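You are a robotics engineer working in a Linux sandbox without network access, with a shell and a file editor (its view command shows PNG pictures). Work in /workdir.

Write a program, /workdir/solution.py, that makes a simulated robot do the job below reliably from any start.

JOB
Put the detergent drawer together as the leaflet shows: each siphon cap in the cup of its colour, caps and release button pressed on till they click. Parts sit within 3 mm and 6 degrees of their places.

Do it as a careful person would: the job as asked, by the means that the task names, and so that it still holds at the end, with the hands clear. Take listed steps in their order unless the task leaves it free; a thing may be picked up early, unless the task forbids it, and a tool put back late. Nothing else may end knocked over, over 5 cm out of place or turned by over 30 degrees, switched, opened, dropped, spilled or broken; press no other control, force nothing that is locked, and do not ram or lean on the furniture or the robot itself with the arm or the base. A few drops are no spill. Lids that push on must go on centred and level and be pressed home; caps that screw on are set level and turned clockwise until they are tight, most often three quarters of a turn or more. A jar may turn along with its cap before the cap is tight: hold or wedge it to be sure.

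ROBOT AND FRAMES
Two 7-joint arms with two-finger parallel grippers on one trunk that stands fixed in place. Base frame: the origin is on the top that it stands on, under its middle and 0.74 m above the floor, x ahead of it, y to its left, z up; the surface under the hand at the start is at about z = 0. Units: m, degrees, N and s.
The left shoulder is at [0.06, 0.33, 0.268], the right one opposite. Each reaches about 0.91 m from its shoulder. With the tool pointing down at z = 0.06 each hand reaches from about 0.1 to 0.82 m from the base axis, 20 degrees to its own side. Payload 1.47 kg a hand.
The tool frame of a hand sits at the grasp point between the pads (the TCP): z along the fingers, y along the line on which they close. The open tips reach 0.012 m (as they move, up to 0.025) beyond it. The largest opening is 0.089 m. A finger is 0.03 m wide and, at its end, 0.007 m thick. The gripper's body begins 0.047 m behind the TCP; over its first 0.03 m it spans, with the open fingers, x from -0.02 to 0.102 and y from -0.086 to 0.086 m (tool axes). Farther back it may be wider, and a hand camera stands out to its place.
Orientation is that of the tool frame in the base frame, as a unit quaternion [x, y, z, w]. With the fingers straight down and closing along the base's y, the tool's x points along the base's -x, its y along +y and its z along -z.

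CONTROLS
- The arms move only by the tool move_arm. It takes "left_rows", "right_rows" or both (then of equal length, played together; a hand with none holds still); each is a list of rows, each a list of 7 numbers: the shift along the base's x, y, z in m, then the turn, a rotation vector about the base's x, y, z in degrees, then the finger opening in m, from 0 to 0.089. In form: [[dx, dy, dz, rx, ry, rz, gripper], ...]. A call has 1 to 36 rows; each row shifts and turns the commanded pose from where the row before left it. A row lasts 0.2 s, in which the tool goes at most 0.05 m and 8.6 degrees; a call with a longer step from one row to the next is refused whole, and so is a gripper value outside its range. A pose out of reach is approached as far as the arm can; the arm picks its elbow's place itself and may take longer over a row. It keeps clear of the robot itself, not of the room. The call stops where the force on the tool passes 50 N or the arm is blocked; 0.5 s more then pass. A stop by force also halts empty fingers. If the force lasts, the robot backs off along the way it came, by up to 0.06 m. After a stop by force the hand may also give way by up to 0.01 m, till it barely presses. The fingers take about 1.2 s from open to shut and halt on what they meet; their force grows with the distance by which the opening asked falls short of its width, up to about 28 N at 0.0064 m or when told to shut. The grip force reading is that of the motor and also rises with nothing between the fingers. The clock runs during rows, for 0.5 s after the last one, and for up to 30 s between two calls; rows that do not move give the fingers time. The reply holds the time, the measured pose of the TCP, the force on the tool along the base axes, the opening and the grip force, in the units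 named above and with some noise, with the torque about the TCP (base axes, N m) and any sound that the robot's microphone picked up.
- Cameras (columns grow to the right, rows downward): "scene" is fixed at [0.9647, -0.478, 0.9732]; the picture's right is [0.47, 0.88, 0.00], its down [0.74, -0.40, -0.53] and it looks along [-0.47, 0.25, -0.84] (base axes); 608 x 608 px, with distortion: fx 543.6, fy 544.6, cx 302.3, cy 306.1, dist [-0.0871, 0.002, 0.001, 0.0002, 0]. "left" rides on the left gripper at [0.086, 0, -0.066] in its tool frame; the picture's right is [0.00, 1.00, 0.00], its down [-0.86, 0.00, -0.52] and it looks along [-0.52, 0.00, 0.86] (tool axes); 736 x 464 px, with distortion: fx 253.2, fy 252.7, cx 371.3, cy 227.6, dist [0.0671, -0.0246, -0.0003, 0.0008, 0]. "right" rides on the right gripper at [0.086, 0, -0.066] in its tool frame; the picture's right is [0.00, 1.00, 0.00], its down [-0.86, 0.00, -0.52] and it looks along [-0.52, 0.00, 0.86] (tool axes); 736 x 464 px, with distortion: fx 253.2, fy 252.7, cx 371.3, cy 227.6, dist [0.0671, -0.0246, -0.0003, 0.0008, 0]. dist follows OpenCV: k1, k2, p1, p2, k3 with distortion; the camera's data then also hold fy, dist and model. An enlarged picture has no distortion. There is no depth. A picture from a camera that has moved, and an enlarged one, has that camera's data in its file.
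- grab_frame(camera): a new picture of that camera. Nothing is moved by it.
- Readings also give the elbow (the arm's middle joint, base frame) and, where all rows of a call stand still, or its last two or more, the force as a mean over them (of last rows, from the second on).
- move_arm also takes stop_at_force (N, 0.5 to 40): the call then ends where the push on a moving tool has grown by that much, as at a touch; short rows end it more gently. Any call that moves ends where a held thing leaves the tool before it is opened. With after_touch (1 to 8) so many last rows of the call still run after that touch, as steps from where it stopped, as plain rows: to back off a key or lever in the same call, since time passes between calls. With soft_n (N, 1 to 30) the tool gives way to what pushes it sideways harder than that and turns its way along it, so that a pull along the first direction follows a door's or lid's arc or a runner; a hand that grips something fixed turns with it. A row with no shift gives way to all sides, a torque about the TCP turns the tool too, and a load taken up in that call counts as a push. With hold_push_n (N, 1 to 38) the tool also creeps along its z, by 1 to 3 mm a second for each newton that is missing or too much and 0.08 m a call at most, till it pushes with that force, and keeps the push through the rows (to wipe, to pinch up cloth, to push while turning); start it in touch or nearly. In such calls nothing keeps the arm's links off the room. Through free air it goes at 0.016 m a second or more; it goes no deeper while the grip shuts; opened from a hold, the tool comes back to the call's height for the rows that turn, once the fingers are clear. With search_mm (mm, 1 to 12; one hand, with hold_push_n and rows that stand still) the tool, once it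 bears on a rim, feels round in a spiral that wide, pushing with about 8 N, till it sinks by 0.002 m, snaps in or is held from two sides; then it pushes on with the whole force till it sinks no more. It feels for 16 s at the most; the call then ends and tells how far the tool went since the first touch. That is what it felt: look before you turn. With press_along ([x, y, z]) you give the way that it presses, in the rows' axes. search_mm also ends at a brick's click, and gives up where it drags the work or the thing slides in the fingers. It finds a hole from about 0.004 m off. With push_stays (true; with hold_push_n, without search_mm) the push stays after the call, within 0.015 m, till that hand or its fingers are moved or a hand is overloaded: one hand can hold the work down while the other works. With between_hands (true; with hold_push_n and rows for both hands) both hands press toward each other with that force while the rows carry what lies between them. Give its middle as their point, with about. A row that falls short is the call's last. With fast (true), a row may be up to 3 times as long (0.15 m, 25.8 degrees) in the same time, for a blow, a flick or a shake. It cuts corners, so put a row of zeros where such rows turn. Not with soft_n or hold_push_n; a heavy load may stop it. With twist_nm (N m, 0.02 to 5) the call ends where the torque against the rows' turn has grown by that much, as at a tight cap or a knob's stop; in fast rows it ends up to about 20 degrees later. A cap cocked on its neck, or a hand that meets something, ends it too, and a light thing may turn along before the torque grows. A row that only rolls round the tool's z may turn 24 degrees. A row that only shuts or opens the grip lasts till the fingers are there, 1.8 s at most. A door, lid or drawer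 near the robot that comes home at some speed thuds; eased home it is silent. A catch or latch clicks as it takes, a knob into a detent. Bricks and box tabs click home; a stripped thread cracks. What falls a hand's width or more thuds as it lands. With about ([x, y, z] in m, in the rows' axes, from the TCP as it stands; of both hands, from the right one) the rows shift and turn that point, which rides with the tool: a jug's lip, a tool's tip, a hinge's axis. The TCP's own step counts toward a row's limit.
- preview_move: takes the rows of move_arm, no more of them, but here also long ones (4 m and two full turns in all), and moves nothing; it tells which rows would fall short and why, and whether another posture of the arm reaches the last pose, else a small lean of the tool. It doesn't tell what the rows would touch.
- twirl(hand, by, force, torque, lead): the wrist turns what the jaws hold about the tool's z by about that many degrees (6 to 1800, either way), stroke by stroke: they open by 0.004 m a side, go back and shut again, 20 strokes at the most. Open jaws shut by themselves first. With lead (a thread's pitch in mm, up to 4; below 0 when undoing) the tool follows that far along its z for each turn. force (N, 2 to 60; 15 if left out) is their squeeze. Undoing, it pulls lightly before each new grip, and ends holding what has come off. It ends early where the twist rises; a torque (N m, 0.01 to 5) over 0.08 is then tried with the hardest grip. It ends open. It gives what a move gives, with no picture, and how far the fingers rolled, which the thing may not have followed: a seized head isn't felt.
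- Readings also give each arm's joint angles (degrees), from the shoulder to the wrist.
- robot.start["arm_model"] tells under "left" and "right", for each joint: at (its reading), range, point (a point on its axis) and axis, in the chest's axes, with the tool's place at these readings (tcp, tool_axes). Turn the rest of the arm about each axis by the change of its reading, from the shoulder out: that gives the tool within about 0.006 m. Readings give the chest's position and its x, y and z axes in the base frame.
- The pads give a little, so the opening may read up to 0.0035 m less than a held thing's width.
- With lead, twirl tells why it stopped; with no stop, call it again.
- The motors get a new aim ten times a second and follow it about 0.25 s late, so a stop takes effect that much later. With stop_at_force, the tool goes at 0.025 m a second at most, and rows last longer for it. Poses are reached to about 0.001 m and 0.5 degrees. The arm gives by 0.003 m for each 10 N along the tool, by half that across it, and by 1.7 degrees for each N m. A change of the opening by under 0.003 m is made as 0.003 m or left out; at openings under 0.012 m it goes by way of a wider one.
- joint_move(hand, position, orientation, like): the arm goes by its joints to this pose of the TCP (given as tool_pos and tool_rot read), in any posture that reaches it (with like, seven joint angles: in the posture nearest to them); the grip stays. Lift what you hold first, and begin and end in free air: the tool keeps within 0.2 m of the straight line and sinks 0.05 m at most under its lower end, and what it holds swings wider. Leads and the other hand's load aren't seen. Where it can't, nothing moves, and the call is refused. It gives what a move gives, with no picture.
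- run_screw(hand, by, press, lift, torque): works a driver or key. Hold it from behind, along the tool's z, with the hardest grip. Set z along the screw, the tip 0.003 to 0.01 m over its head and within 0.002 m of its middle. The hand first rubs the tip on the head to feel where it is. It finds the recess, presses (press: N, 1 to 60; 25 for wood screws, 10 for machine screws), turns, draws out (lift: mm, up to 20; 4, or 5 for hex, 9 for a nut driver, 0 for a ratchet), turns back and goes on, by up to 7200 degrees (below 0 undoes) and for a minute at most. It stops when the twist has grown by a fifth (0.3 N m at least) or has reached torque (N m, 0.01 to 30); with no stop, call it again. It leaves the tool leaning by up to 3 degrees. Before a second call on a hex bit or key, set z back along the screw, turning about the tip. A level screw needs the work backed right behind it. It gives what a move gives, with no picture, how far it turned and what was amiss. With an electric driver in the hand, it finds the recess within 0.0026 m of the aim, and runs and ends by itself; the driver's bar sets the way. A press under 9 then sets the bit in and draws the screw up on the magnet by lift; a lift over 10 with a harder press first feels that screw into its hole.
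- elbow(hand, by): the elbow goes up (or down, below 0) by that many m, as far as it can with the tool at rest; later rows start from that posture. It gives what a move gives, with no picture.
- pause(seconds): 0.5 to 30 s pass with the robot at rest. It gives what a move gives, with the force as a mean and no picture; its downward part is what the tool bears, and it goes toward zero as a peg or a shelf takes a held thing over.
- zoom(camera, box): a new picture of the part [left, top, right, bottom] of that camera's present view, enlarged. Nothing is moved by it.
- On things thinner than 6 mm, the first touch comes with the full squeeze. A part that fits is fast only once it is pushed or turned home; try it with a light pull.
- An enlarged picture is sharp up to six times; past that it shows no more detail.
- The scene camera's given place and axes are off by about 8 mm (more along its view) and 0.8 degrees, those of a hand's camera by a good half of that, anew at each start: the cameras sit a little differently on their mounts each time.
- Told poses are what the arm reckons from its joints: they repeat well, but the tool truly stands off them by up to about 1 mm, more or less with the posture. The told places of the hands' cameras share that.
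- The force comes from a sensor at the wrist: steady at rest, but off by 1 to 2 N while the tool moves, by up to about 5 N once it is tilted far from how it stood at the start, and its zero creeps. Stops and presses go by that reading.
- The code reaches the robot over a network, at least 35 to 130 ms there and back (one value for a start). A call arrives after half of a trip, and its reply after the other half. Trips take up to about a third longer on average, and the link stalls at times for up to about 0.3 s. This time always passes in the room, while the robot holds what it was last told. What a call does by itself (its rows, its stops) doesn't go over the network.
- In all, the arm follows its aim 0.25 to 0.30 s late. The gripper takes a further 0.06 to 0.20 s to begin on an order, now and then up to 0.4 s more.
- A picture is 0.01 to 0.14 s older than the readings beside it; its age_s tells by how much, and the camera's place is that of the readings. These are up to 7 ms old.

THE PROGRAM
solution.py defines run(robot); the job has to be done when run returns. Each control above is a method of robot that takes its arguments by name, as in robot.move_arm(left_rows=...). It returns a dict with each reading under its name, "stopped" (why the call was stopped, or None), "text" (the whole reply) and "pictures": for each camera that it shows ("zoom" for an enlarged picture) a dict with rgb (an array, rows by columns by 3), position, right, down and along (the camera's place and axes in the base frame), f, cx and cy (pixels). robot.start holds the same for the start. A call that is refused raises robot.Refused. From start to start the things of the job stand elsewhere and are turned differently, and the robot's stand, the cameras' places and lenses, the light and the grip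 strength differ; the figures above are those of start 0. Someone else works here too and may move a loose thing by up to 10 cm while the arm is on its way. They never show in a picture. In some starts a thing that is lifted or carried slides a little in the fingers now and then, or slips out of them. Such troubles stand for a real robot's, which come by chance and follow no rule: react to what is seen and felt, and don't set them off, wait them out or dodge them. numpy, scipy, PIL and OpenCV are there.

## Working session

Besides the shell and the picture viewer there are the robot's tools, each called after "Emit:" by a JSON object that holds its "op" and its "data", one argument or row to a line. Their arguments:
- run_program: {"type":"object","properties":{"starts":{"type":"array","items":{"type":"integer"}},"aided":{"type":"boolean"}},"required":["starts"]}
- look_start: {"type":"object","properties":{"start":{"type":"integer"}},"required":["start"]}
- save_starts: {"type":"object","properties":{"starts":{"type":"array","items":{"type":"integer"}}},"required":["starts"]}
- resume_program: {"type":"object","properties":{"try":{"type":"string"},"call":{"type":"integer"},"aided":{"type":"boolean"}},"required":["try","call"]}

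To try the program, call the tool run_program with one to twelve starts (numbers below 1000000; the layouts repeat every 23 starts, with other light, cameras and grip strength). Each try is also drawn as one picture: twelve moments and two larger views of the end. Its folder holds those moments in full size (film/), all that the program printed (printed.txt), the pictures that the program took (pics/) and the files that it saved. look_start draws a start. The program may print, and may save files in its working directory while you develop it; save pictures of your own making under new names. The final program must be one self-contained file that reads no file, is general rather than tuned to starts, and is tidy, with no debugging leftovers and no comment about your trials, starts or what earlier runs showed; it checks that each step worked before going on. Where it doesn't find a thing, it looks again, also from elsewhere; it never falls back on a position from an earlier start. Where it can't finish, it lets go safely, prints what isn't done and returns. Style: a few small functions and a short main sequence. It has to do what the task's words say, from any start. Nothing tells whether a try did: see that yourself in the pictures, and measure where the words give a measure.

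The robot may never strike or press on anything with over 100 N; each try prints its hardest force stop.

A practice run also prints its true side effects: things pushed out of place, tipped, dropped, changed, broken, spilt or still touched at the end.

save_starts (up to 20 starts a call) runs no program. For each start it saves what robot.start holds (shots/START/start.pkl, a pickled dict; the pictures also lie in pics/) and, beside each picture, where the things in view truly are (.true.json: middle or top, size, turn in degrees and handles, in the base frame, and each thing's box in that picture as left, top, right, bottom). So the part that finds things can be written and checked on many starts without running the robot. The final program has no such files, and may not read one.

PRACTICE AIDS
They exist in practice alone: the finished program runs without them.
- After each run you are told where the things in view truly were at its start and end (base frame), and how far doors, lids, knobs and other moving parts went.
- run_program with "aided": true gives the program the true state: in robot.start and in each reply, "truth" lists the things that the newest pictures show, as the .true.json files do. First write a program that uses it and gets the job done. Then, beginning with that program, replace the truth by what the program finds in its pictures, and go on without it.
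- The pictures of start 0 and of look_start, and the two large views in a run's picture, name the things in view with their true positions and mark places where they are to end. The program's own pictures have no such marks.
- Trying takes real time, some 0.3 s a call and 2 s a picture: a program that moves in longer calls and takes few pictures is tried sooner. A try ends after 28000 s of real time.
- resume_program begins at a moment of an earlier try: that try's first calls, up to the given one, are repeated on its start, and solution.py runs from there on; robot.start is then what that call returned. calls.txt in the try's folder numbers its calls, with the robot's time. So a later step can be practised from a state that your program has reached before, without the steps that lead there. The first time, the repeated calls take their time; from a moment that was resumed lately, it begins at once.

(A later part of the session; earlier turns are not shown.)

View /workdir/tmp/v.png

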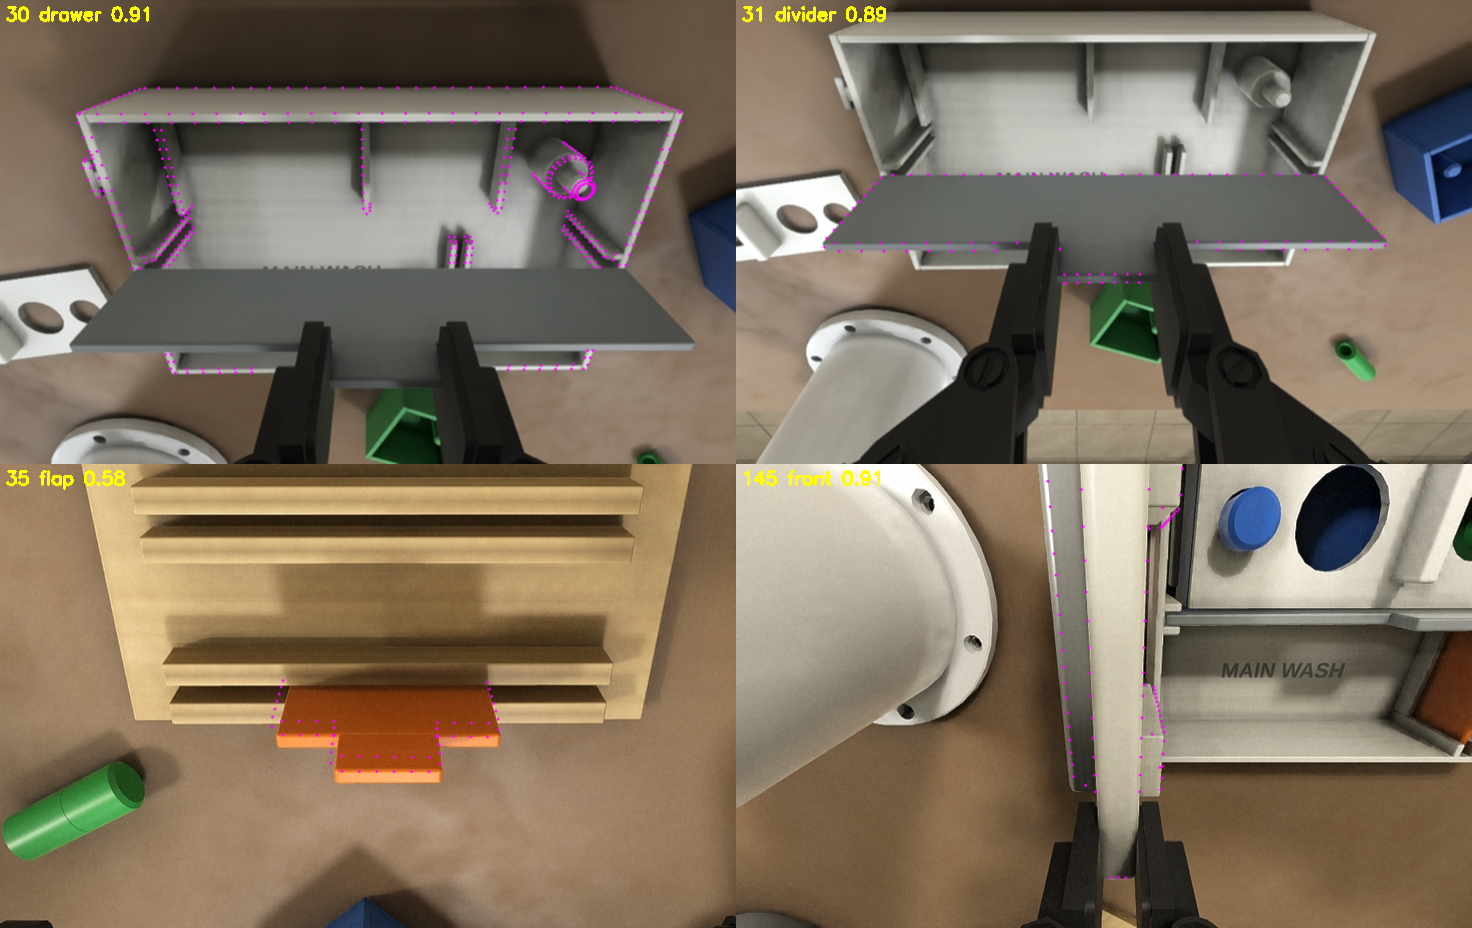

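```bash
cd /workdir && wc -l src/*.py && cat src/a_base.py src/b_robot.py
```

```text
  288 src/a_base.py
  282 src/b_robot.py
  294 src/c_vision.py
  270 src/d_scene.py
  188 src/e_plan.py
  211 src/f_job.py
   89 src/tail.py
 1622 total
"""Puts the detergent drawer together as its leaflet shows. Lengths are in mm, angles in degrees.

Each part is found by fitting a model of its edges to the hand camera's pictures. A grasp is planned that suits
both where the part lies and where it belongs, with a set-down between if need be. The part is lined up in the
hand against the drawer, lowered by feel, and checked by sight.
"""
import contextlib
import itertools
import time
from collections import namedtuple

import cv2
import numpy as np
from scipy.optimize import least_squares
from scipy.spatial import ConvexHull
from scipy.spatial.transform import Rotation

# ---------------------------------------------------------------- geometry

X, Y, Z = np.eye(3)
CORNERS = np.array(list(itertools.product((-1, 1), repeat=3)))
inv = np.linalg.inv
chance = np.random.default_rng(0)


class Setback(Exception):
    """A step did not work."""


def norm(v):
    return np.sqrt((v * v).sum(-1))


def unit(v):
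    return v / np.maximum(norm(v), 1e-9)[..., None]


def pose(place=(0, 0, 0), turn=(0, 0, 0)):
    """4 x 4 matrices from places and rotation vectors."""
    place, turn = np.broadcast_arrays(np.asarray(place, float), np.asarray(turn, float))
    T = np.zeros(place.shape[:-1] + (4, 4))
    T[..., :3, :3] = Rotation.from_rotvec(np.radians(turn).reshape(-1, 3)).as_matrix().reshape(place.shape + (3,))
    T[..., :3, 3], T[..., 3, 3] = place, 1
    return T


def spins(step, axis=Z):
    return pose(turn=np.arange(0, 360, step)[:, None] * axis)


def raised(T, height):
    return pose(np.multiply.outer(height, Z)) @ T


def carry(T, points):
    return points @ T[..., :3, :3].swapaxes(-1, -2) + T[..., None, :3, 3]


def difference(A, B):
    """The shift and the turn, in the base's axes, that take pose A to pose B."""
    R = B[..., :3, :3] @ A[..., :3, :3].swapaxes(-1, -2)
    turn = np.degrees(Rotation.from_matrix(R.reshape(-1, 3, 3)).as_rotvec()).reshape(R.shape[:-1])
    return B[..., :3, 3] - A[..., :3, 3], turn


def moved(T, shift, turn, about):
    """Pose T turned about a point and shifted, in the base's axes."""
    return pose(about + shift, turn) @ pose(-about) @ T


def as_boxes(rows):
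    """Rows of (x0, x1, y0, y1, z0, z1) as rows of (middle, half size)."""
    ends = np.array([row[:6] for row in rows], float).reshape(-1, 3, 2)
    return np.stack([ends.mean(2), np.ptp(ends, axis=2) / 2], 1)


def corners(boxes):
    return (boxes[:, :1] + boxes[:, 1:] * CORNERS).reshape(-1, 3)


def bounds(points):
    return as_boxes([np.c_[points.min(0), points.max(0)].ravel()])


def box_gap(boxes, T, others):
    """How far the boxes, placed by each pose T, stay from the other boxes at least."""
    own = T[:, :3, :3].swapaxes(1, 2)
    crossed = unit(np.cross(own[:, :, None], np.eye(3)).reshape(-1, 9, 3) + 1e-6)
    axes = np.concatenate([own, np.broadcast_to(np.eye(3), own.shape), crossed], 1).swapaxes(1, 2)
    apart = abs((carry(T, boxes[:, 0]) @ axes)[:, :, None] - (others[:, 0] @ axes)[:, None])
    return (apart - (boxes[:, 1] @ abs(own @ axes))[:, :, None] - (others[:, 1] @ abs(axes))[:, None]).max(3).min((1, 2))


def ball_gap(points, radii, boxes):
    """How far each set of balls stays from the boxes."""
    return np.min([(norm(np.maximum(abs(points - middle) - half, 0)) - radii).min(-1) for middle, half in boxes], 0)


def hidden(points, eye, boxes):
    """Which points have one of the boxes between them and the eye."""
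    slope = 1 / (eye - points + 1e-9)[:, None]
    middle, half = (boxes[:, 0] - points[:, None]) * slope, (boxes[:, 1] - .45) * abs(slope)
    enter, leave = (middle - half).max(2), (middle + half).min(2)
    return (enter < leave) & (leave > 0) & (enter < 1)


# ---------------------------------------------------------------- the things

def box_edges(boxes, bevels):
    """Points along the boxes' edges, as rows of (point, stretch of edge, normal, normal, radius, box number)."""
    for number, ((middle, half), bevel) in enumerate(zip(boxes, bevels)):
        for axis, i, j in itertools.product(range(3), (-1, 1), (-1, 1)):
            along, u, v = np.roll(np.eye(3), -axis, 0)
            count = int(np.clip(half[axis] / 2, 1, 25))
            for t in (np.arange(count) + .5) / count * 2 - 1:
                point = middle + (half - bevel) * (t * along + i * u + j * v)
                beside = point + (bevel + .4 * np.array([[1, -1], [-1, 1], [1, 1]])) @ [i * u, j * v]
                if not (abs(beside[:, None] - boxes[:, 0]) < boxes[:, 1]).all(2).any():
                    yield [*point, *along * 2 * half / count, *i * u, *j * v, bevel, number]


def round_edges(x, y, outline):
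    """The same for the rims and flanks of a turned shape, whose outline is a list of (radius, z)."""
    steps = unit(np.diff(outline, axis=0))
    for (radius, z), before, after in zip(outline[1:], steps, steps[1:]):
        if before[0] * after[1] > before[1] * after[0]:
            for out in spins(15)[:, :3, 0]:
                yield [*[x, y, z] + radius * out, *np.cross(Z, out) * radius / 3, *before[1] * out - before[0] * Z,
                       *after[1] * out - after[0] * Z, 0, -1]
    for (radius, low), (upper, high) in zip(outline, outline[1:]):
        if radius == upper:
            for z, i, j in itertools.product(np.arange(low + 1.5, high, 3), (-1, 1), (-1, 1)):
                yield [x, y, z, *3 * Z, *i * X, *j * Y, radius, -2]


class Thing:
    """A shape of bevelled boxes and turned pieces. T is its pose when last seen; its riders move with it."""

    def __init__(self, name, colour, boxes=(), rounds=(), symmetry=360):
        self.name, self.colour = name, colour
        self.T, self.known, self.riders = None, False, []
        self.twins = spins(symmetry)
        shafts = [(x, y, r, low, top) for x, y, outline in rounds
                  for (r, low), (upper, _), (_, top) in zip(outline, outline[1:], outline[2:]) if r == upper and top > low]
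        self.boxes, self.cores = (as_boxes([*boxes, *[(x - k * r, x + k * r, y - k * r, y + k * r, low, top)
                                                      for x, y, r, low, top in shafts]]) for k in (1, .7))
        self.solids = [corners(box[None]) for box in self.boxes[:len(boxes)]]
        self.solids += [np.vstack([r * spins(30)[:, :3, 0] + [x, y, z] for z in (low, high)]) for x, y, r, low, high in shafts]
        self.edges = np.array([*box_edges(self.boxes[:len(boxes)], [box[6] for box in boxes]),
                               *[row for shape in rounds for row in round_edges(*shape)]])
        self.outer = bounds(corners(self.boxes))
        self.middle, self.radius = self.outer[0, 0], norm(self.outer[0, 1])
        self.rests = self.stable_rests()

    def stable_rests(self):
        """The different poses in which the thing can stay on a table, upright first."""
        weight = np.average(self.boxes[:, 0], 0, self.boxes[:, 1].prod(1))
        planes = ConvexHull(corners(self.boxes)).equations
        rests = []
        for *down, offset in sorted(planes.tolist(), key=lambda plane: (round(plane[2], 3), plane[0])):
            rest = pose(-offset * Z, np.degrees(Rotation.align_vectors([-Z], [down])[0].as_rotvec()))
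            height = carry(rest, weight)[0, 2]
            foot = weight + height * (np.array(down) + .13 * spins(45)[:, :3, 0] @ rest[:3, :3])
            known = any((self.twins[:, :3, :3] @ down @ -other[2, :3]).max() > .999 for other in rests)
            if (foot @ planes[:, :3].T + planes[:, 3]).max() < .01 and not known:
                rests.append(rest)
        return rests

    def centre(self, T=None):
        return carry(self.T if T is None else T, self.middle)[..., 0, :]

    def seen_at(self, T):
        for rider in self.riders:
            rider.T = T @ inv(self.T) @ rider.T
        self.T, self.known = T, True

    def twin(self, T, near):
        """Of the poses that are the same as T by symmetry, the one most like near."""
        options = T @ self.twins
        return options[(options[:, :3, :3] * near[:3, :3]).sum((1, 2)).argmax()]

    def apart(self, A, B):
        """How far the thing's corners lie apart in two poses."""
        return norm(carry(A - self.twin(B, A), corners(self.outer))).max()

    def edges_seen(self, T, eye):
        """At pose T: the edge points that show from the eye, their tangents and normals, and which are outline."""
        eye = carry(inv(T), eye)[0]
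        points, tangents, first, second = self.edges[:, :12].reshape(-1, 4, 3).swapaxes(0, 1)
        radius, number = self.edges[:, 12:].T
        rays = unit(points - eye)
        facing = (first * rays).sum(1), (second * rays).sum(1)
        outline = facing[0] * facing[1] < 0
        across = unit(np.cross(tangents, rays))
        across *= np.sign((across * (first + second)).sum(1))[:, None]
        normals = np.where(outline[:, None], across, unit(first + second))
        points = points + radius[:, None] * normals
        shown = outline | (np.maximum(*facing) < -.1) & (number > -2) & (radius < 2)
        shown &= ~(hidden(points + .2 * normals, eye, self.cores) & (number[:, None] != np.arange(len(self.cores)))).any(1)
        return carry(T, points[shown]), tangents[shown] @ T[:3, :3].T, normals[shown] @ T[:3, :3].T, outline[shown]


class Part(Thing):
    """A thing to be fitted.

    seat is its place in the frame of its host, entry how high over the seat it first meets the host, and drop how
    high over the seat it may be let go. Each handle is a closing axis and a box by which it can be held.
    """

    def __init__(self, name, colour, host, seat, entry, drop, handles, clicks=False, **shape):
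        super().__init__(name, colour, **shape)
        self.host, self.seat, self.entry, self.drop, self.handles, self.clicks = host, seat, entry, drop, handles, clicks
        self.stands = list(self.rests)

    def home(self):
        return self.host.T @ self.seat


def tray(x, y, height, floor):
    return [(-x, 3 - x, -y, y, 0, height, .5), (x - 3, x, -y, y, 0, height, .5), (3 - x, x - 3, -y, 3 - y, 0, height, .5),
            (3 - x, x - 3, y - 3, y, 0, height, .5), (3 - x, x - 3, 3 - y, y - 3, 0, floor, .5)]


def post(radius, low, high):
    return [(radius, low), (radius, high - 1), (radius - 1, high)]


def make_drawer():
    boxes = tray(100, 60, 46, 4) + [(x - 1.5, x + 1.5, 9, 57, 4, 16, .5) for x in (54, -6, -90)]
    for s in (-1, 1):
        boxes += [(91 * end, 97 * end, 2.4 * s, 5.4 * s, 4, 46, .5) for end in (-1, 1)]
        boxes += [(40 + 2.4 * s, 40 + 5.4 * s, -57, -51, 4, 46, .5), (40 + 2.4 * s, 40 + 5.4 * s, -51, -8, 4, 14, .5),
                  (-104, -100, 36 * s - 3, 36 * s + 3, 0, 42, .5), (-107, -104, 36 * s - 7, 36 * s + 7, 0, 42, .5)]
    drawer = Thing('drawer', 'white', boxes, [(76, 31, post(9, 4, 30) + post(4, 30, 43) + [(0, 43)])])
    del drawer.rests[1:]
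    return drawer


def make_block():
    rails = [(-60, 60, y + 2.4 * s, y + 9 * s, 8, 20, .5) for y in (-22, 22) for s in (-1, 1)]
    return Thing('block', 'table', [(-75, 75, -36, 36, 0, 8, .5), *rails], symmetry=180)


def make_plate(name, colour, drawer, seat, x, height, tab, top):
    boxes = [(-x, x, -2, 2, 0, height, .5), (-tab, tab, -2, 2, height, top, .5)]
    part = Part(name, colour, drawer, seat, 42, 12, [(0, boxes[1])], boxes=boxes, symmetry=180)
    part.rests.insert(0, pose(8 * Z))
    return part


def make_cup(name, colour, drawer, seat, x, stem):
    handles = [(0, (s * x, s * (x - 3), -16, 16, 14, 32)) for s in (-1, 1)] + [(1, (stem - 4, stem + 4, -4, 4, 8, 25))]
    shape = dict(boxes=tray(x, 26.5, 32, 3), rounds=[(stem, 0, post(4, 3, 26) + [(0, 26)])])
    return Part(name, colour, drawer, seat, 42, 9, handles, **shape)


def make_cap(name, colour, host, seat, radius, length, entry):
    outline = [(4.3, 3), (4.3, .9), (5.2, 0), (radius, 0), (radius, length - 1.5), (radius - 1.5, length), (0, length)]
    handles = [(1, (-4, 4, -radius, radius, length - 20, length - 1.5))]
    return Part(name, colour, host, seat, entry, 9, handles, clicks=True, rounds=[(0, 0, outline)], symmetry=1)


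def make_cover(drawer):
    boxes = [(-70, 70, -26.5, 26.5, 0, 4, 0), (1, 7, -18, 18, 4, 18, 1.3)]
    holes = [(x, 0, [(r + 1, 4), (r, 4), (r, 3)]) for x, r in ((-54, 8.7), (-22, 14.8), (28, 11.8), (55, 8.7))]
    return Part('cover', 'white', drawer, pose([-18, 29.5, 36]), 16, 6, [(0, boxes[1])], boxes=boxes, rounds=holes)


def make_front(drawer):
    boxes = [(-12, 0, -70, 70, 0, 58, 2.5), (-19, -12, -40, 40, 42, 50, 1)]
    for y in (-36, 36):
        boxes += [(0, 7, y + 3.6 * s, y + 10.4 * s, 0, 42, 0) for s in (-1, 1)] + [(0, 7, y - 10.4, y + 10.4, 42, 45, 0)]
    handles = [(0, (-19, 0, -16, 16, 42, 50))] + [(0, (-12, 0, y - 16, y + 16, 40, 56)) for y in (-52, 0, 52)]
    return Part('front', 'white', drawer, pose([-107.4, 0, 0]), 42, 8, handles, boxes=boxes)


def make_parts(drawer):
    """The parts in the leaflet's order."""
    blue = make_cup('blue cup', 'blue', drawer, pose([-48, 29.5, 4]), 40, -24)
    green = make_cup('green cup', 'green', drawer, pose([24, 29.5, 4]), 28, 13)
    return [make_plate('divider', 'white', drawer, pose([0, 0, 4]), 96.5, 42, 16, 56),
            make_plate('flap', 'orange', drawer, pose([40, -29.5, 4], 90 * Z), 27, 38, 12, 54),
            blue, green,
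            make_cap('blue cap', 'blue', blue, pose([-24, 0, 4]), 8, 44, 22),
            make_cap('green cap', 'green', green, pose([13, 0, 4]), 8, 44, 22),
            make_cover(drawer),
            make_cap('button', 'red', drawer, pose([76, 31, 30]), 9, 26, 13),
            make_front(drawer)]


# ---------------------------------------------------------------- the robot's shape

JOINT_OFFSETS = np.array([[0, 0, 0], [0, 0, 0], [0, 0, 293], [52.5, 0, 0], [-77.5, 0, 342.5], [0, 0, 0], [-76, 0, 97]])
JOINT_LOW = np.array([-172, -113, -172, 0, -172, -92, -172])
JOINT_HIGH = np.array([172, 115, 172, 180, 172, 175, 172])
SEEDS = [[swing, -10, -swing, 60, 0, 70, 0] for swing in (0, -35, 35, -70, 70)] + \
        [[s * swing, -30, -s * swing, 140, s * (190 - swing), -65, 0] for swing in (45, 75) for s in (-1, 1)]
FLANGE = pose(150 * Z, 180 * Z)
CAMERA = pose([86.3, 0, -65.9], -31.13 * Y) @ pose(turn=90 * Z)
DOWN = pose(turn=180 * Y)
HEADROOM = 90
# The right arm stretched upward, from its shoulder: link, radius and the points along the link's middle.
LINKS = [(0, 63, [(0, 0, -300)]), (0, 47, [(0, 0, -268), (0, 0, -120)]), (1, 47, [(0, 0, -100), (0, -15, 0)]),
         (2, 45, [(0, 20, 0), (0, 70, 0), (0, 70, 105), (0, 0, 110), (0, 0, 190)]), (3, 45, [(0, 0, 190), (52, 15, 293)]),
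         (4, 43, [(52, 0, 293), (52, -60, 293), (-15, -45, 370), (-25, 0, 390), (-25, 0, 480)]),
         (5, 38, [(-25, 0, 480), (-25, -65, 570), (-25, -65, 635)]),
         (6, 40, [(-25, -40, 635), (-25, 0, 635), (-101, 0, 635), (-101, 0, 720)]), (6, 38, [(-55, 0, 660)])]
MAST = [(50, [(0, 0, 0), (0, 0, 40)]), (30, [(-85, 0, 80), (60, 0, 85)]), (26, [(0, 0, 90), (-230, 0, 900)])]
HAND = as_boxes([(-20, 30, -52, 52, -155, -47), (-38, 38, -38, 38, -190, -135), (-57, -20, -20, 20, -120, -82),
                 (30, 92, -15, 15, -112, -66), (92, 109, -15, 15, -100, -82)])


def beads(radius, path):
    """Balls along a path, as rows of (x, y, z, radius)."""
    path = np.array(path, float)
    points = [np.linspace(a, b, int(norm(b - a) // 45) + 1, endpoint=False) for a, b in zip(path, path[1:])]
    return [[*point, radius] for point in np.vstack([*points, path[-1]])]


MAST_BALLS = np.array([ball for radius, path in MAST for ball in beads(radius, path)])


def fingertip(opening):
    """How far the fingers reach beyond the tool's point."""
    return np.sqrt(55 ** 2 - (opening / 2 - 8.5) ** 2) - 29.7


def hand_boxes(least, most):
    """The room that the hand takes up, in the tool's frame, while it opens from least to most."""
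    near, far = least / 2, most / 2
    tip = fingertip(np.clip(17, least, most))
    finger = [(16, near + .6, far + 7, tip - 42, tip), (8, near + 1, far + 14, tip - 42, tip - 8),
              (13, near + 1, far + 24, tip - 60, tip - 34), (13, near + 10, far + 38, tip - 75, tip - 48),
              (13, near + 20, far + 50, tip - 85, tip - 58)]
    return np.vstack([as_boxes([(-x, x, s * a, s * b, low, high) for x, a, b, low, high in finger for s in (-1, 1)]), HAND])


class Skeleton:
    """The kinematics of one arm; all methods take many postures at once."""

    def __init__(self, side):
        mirror = -1 if side == 'left' else 1
        self.base = np.array([60, -330 * mirror, 0])
        self.signs = np.array([mirror, 1, mirror, 1, mirror, 1, mirror])
        rows = np.array([[link, *ball] for link, radius, path in LINKS for ball in beads(radius, path)])
        self.link, self.radii = rows[:, 0].astype(int), rows[:, 4]
        self.middles = (rows[:, 1:4] - np.cumsum([0 * Z, *JOINT_OFFSETS], 0)[self.link]) * [1, mirror, 1]

    def frames(self, q):
        """The frames of the shoulder, the seven links and the tool."""
        q = np.radians(np.atleast_2d(q)) * self.signs
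        cos, sin = np.cos(q)[..., None], np.sin(q)[..., None]
        F = np.empty((len(q), 9, 4, 4))
        F[:, 0] = np.eye(4)
        F[:, 0, :3, 3] = self.base + 268 * Z
        for k in range(7):
            A, B = F[:, k], F[:, k + 1]
            i, j = (2, 0) if k % 2 else (0, 1)
            B[:] = A
            B[:, :3, 3] += A[:, :3, :3] @ JOINT_OFFSETS[k]
            B[..., i], B[..., j] = A[..., i] * cos[:, k] + A[..., j] * sin[:, k], A[..., j] * cos[:, k] - A[..., i] * sin[:, k]
        F[:, 8] = F[:, 7] @ FLANGE
        return F

    def balls(self, F):
        return carry(F[:, self.link], self.middles[:, None])[:, :, 0]

    def solve(self, T, q, rounds):
        """Postures near q for the tool poses T, and whether they get there within the joints' ranges."""
        for _ in range(rounds):
            F = self.frames(q)
            axes = np.stack([F[:, k + 1, :3, 2 - k % 2] for k in range(7)], 1) * self.signs[:, None]
            J = np.concatenate([np.cross(axes, F[:, 8:, :3, 3] - F[:, 1:8, :3, 3]), 300 * axes], 2)
            shift, turn = difference(F[:, 8], T)
            error = np.c_[shift, 300 * np.radians(turn)]
            step = np.degrees(J @ np.linalg.solve(J.swapaxes(1, 2) @ J + 100 * np.eye(6), error[..., None]))[..., 0]
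            q = q + step / np.maximum(1, abs(step).max(1, keepdims=True) / 30)
            q[:, :6] = np.clip(q[:, :6], JOINT_LOW[:6], JOINT_HIGH[:6])
        return q, norm(error) < 3

    def postures(self, T, now):
        """Several postures, with the elbow swung and the wrist turned over, for each tool pose."""
        out = T[:, :3, 3] - self.base
        bearing = np.degrees(np.arctan2(out[:, 1], out[:, 0])) * self.signs[0]
        q = np.array([now, *SEEDS]) + np.zeros((len(T), 1, 1))
        q[:, 1:, 0] += bearing[:, None]
        q, T = q.reshape(-1, 7), np.repeat(T, q.shape[1], 0)
        R = self.frames(q)[:, 8, :3, :3].swapaxes(1, 2) @ T[:, :3, :3]
        q[:, 6] += np.degrees(np.arctan2(R[:, 1, 0] - R[:, 0, 1], R[:, 0, 0] + R[:, 1, 1])) * self.signs[6]
        q, reached = self.solve(T, q, 14)
        q[:, 6] = (q[:, 6] + 180) % 360 - 180
        return q, reached


class Arm(Skeleton):
    """One arm of the robot. T is its tool's pose; load is the part in its fingers, and grip that part's pose there."""

    def __init__(self, robot, side):
        super().__init__(side)
        self.robot, self.side = robot, side
        self.bias, self.mount, self.cast = np.zeros(3), np.eye(4), np.zeros(2)
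        self.opening, self.load, self.grip, self.held = 89, None, None, 0
        self.other, self.room = None, []
        lens = robot.start['pictures'][side]
        self.lens = lens['f'], np.array([lens['cx'], lens['cy']]), np.array(lens['rgb'].shape[1::-1])
        self.read(robot.start)

    def read(self, reply):
        self.told = 1000 * np.array(reply[f'{self.side}_tool_pos'])
        self.T = pose(self.told + self.bias, np.degrees(Rotation.from_quat(reply[f'{self.side}_tool_rot']).as_rotvec()))
        self.q = np.array(reply[f'{self.side}_joint angles'])
        self.width = 1000 * reply[f'{self.side}_gripper_width']
        self.stopped = reply.get('stopped')
        self.clicked = any(sound in reply.get('text', '') for sound in ('click', 'snap'))
        if self.load:
            self.load.T = self.T @ self.grip
            if self.width < self.held / 2:
                self.load.known, self.load = False, None
                raise Setback('it has slipped out of the fingers')

    def rows(self, shift, turn, count):
        return {f'{self.side}_rows': [[*map(float, shift / count / 1000), *map(float, turn / count), float(self.opening) / 1000]] * count}

    def move(self, target, speed=150, **options):
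        """Moves the tool straight to a pose, at a speed in mm a second. Tells whether it went without a stop."""
        shift, turn = difference(self.T, target)
        count = int(max(norm(shift) / speed * 5, norm(turn) / 7)) + 1
        calls = (count + 35) // 36
        for _ in range(calls):
            self.read(self.robot.move_arm(**self.rows(shift / calls, turn / calls, -(-count // calls)), **options))
            if self.stopped:
                break
        return not self.stopped

    def wiggle(self, size, push):
        """Bears down lightly while the tool circles sideways and rocks about the vertical."""
        phase = np.arange(13) * np.pi / 3
        swell = size * np.minimum(1, 3 * np.sin(phase / 4))
        path = swell[:, None] * np.c_[np.cos(phase), np.sin(phase), np.zeros((13, 3)), .5 * np.sin(1.5 * phase)]
        rows = [[*step[:3] / 1000, *step[3:], self.opening / 1000] for step in np.diff(path, axis=0)]
        self.read(self.robot.move_arm(**{f'{self.side}_rows': np.array(rows).tolist()}, hold_push_n=push, press_along=[0, 0, -1]))

    def open_to(self, opening):
        self.opening = min(89, opening)
        self.move(self.T)

    def boxes(self):
        """The room that the hand and its load take up."""
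        hand = hand_boxes(self.width, self.width)
        return np.vstack([hand, bounds(carry(self.grip, corners(self.load.outer)))]) if self.load else hand

    def solids(self, margin):
        """The arm as convex solids, to be left out of pictures."""
        ball = 1.2 * unit(np.vstack([CORNERS, np.eye(3), -np.eye(3)]))
        hand = hand_boxes(self.width, self.width) + [0 * Z, [margin] * 3]
        return [middle + (radius + 6) * ball for *middle, radius in [*self.own_balls(), *MAST_BALLS]] + \
               [carry(self.T, corners(box[None])) for box in hand]

    def own_balls(self):
        return np.c_[self.balls(self.frames(self.q))[0], self.radii]

    def fixed_balls(self):
        """The mast and the other arm."""
        hand = np.c_[carry(self.other.T, np.array([[0, 0, -30], [40, 0, -100]])), [95, 80]]
        return np.vstack([MAST_BALLS, self.other.own_balls(), hand])

    def clearance(self, q, boxes):
        """By how much the arm and the hand's boxes keep more than their safe distance from all but the loose things."""
        F, fixed = self.frames(q), self.fixed_balls()
        tool, balls, radii, link = F[:, 8], self.balls(F), self.radii, self.link
        moving = balls[:, link > 1], radii[link > 1]

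        def between(these, their_radii, those, those_radii):
            squares = (these ** 2).sum(-1)[..., None] + (those ** 2).sum(-1)[..., None, :] - 2 * these @ those.swapaxes(-1, -2)
            return (np.sqrt(abs(squares)) - their_radii[:, None] - those_radii).min((1, 2))

        near_hand = np.concatenate([balls[:, link < 4], np.broadcast_to(fixed[:, :3], (len(F), len(fixed), 3))], 1)
        gaps = [between(*moving, fixed[:, :3], fixed[:, 3]) - 15,
                between(balls[:, link > 4], radii[link > 4], balls[:, link < 3], radii[link < 3]) - 8,
                ball_gap(carry(inv(tool), near_hand), np.r_[radii[link < 4], fixed[:, 3]], boxes) - 5,
                (moving[0][..., 2] - moving[1]).min(1) - 70]
        for T, solid in self.room:
            gaps += [ball_gap(carry(inv(T), moving[0]), moving[1], solid) - 20, box_gap(boxes, inv(T) @ tool, solid) - 6]
        self.gaps = np.array(gaps)  # DEV
        return np.min(gaps, 0)

    def reach(self, T, boxes, rise=0):
        """For each tool pose the best posture, rise above it, from which the tool can come straight down; and its cost."""
        rise = rise + np.zeros(len(T))
        tops, reached = self.postures(raised(T, rise), self.q)
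        each = len(tops) // len(T)
        cost = np.where(reached, abs(tops - self.q).max(1) / 250 + (tops[:, 2] / 120) ** 2 + 2 * (tops[:, 5] < 0), np.inf)
        q = tops.copy()
        for share in (1, .66, .33, 0) if rise.any() else (1,):
            live = np.flatnonzero(np.isfinite(cost))
            if len(live):
                q[live], reached = self.solve(raised(T, rise * share)[live // each], q[live], 1 if share == 1 else 3)
                slack = np.minimum(q[live] - JOINT_LOW, JOINT_HIGH - q[live]).min(1)
                slack = np.minimum(slack, abs(q[live, 5]) - 10)
                gap = self.clearance(q[live], boxes)
                strain = .4 * np.exp(-abs(slack) / 6) + .4 * np.exp(-abs(gap) / 8) + (abs(q - tops)[live].max(1) / 70) ** 2
                cost[live] += np.where(reached & (slack > 2) & (gap > 0), strain, np.inf)
        best = cost.reshape(-1, each).argmin(1) + each * np.arange(len(T))
        return tops[best], cost[best]

    def passable(self, starts, ends, steps):
        """Which straight ways through the joints keep clear of everything."""
        boxes = self.boxes()
        shares = np.linspace(0, 1, steps + 2)[1:-1, None, None]
        q = (starts + shares * (ends - starts)).reshape(-1, 7)
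        lowest = carry(self.frames(q)[:, 8], corners(boxes))[..., 2].min(1)
        least = min(0, self.clearance(self.q, boxes)[0]) - 3
        return ((self.clearance(q, boxes) > least) & (lowest > HEADROOM - 12)).reshape(steps, -1).all(0)

    def route(self, goal):
        """Postures that lead to the goal round all obstacles."""
        if self.passable(self.q, goal[None], 40)[0]:
            return [goal]
        for spread in (12, 20, 30, 30, 45, 45, 60, 60):
            ways = np.repeat([[self.q, goal]], 60, 0) + chance.normal(size=(60, 1, 7)) * spread
            ways[:30] = ways[:30].mean(1, keepdims=True)
            ways = np.clip(ways, JOINT_LOW + 5, JOINT_HIGH - 5)
            ways = np.concatenate([np.tile(self.q, (60, 1, 1)), ways, np.tile(goal, (60, 1, 1))], 1)
            for steps, leg in itertools.product((3, 25), range(3)):
                ways = ways[self.passable(ways[:, leg], ways[:, leg + 1], steps)] if len(ways) else ways
            if len(ways):
                return list(ways[abs(np.diff(ways, axis=1)).max(2).sum(1).argmin(), 1:])
        raise Setback('no way there')

    def stride(self, goal):
        """Goes straight through the joints toward a posture, as far as the robot will in one call. Tells whether all the way."""
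        for share in (1, .5, .25, .12):
            way = np.linspace(self.q, self.q + share * (goal - self.q), 9)
            tools = self.frames(way)[:, 8]
            places = tools[:, :3, 3]
            if norm(places - np.linspace(places[0], places[-1], 9)).max() < 130 and places[:, 2].min() > places[[0, -1], 2].min() - 30:
                with contextlib.suppress(self.robot.Refused):
                    self.read(self.robot.joint_move(hand=self.side, position=((places[-1] - self.bias) / 1000).tolist(), like=way[-1].tolist(),
                                                    orientation=Rotation.from_matrix(tools[-1, :3, :3]).as_quat().tolist()))
                    break
        else:
            self.move(tools[-1])
        if self.stopped:
            raise Setback(self.stopped)
        return share == 1

    def rise(self):
        """Lifts the hand and its load straight up over all loose things."""
        lowest = carry(self.T, corners(self.boxes()))[:, 2].min()
        if lowest < HEADROOM - 4 and not self.move(raised(self.T, HEADROOM - lowest), 70):
            raise Setback(self.stopped)

    def withdraw(self):
        """Lifts the empty hand clear, and opens it out of the camera's way."""
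        self.rise()
        if self.width < 80:
            self.open_to(89)

    def travel(self, goal):
        """Goes to a posture."""
        self.rise()
        way = self.route(goal)
        for _ in range(25):
            if abs(way[0] - self.q).max() < 1.5 or self.stride(way[0]):
                way.pop(0)
            if not way:
                return time.sleep(.3)
            if not self.passable(self.q, way[0][None], 20)[0]:
                way = self.route(goal)
        raise Setback('no way there')
```

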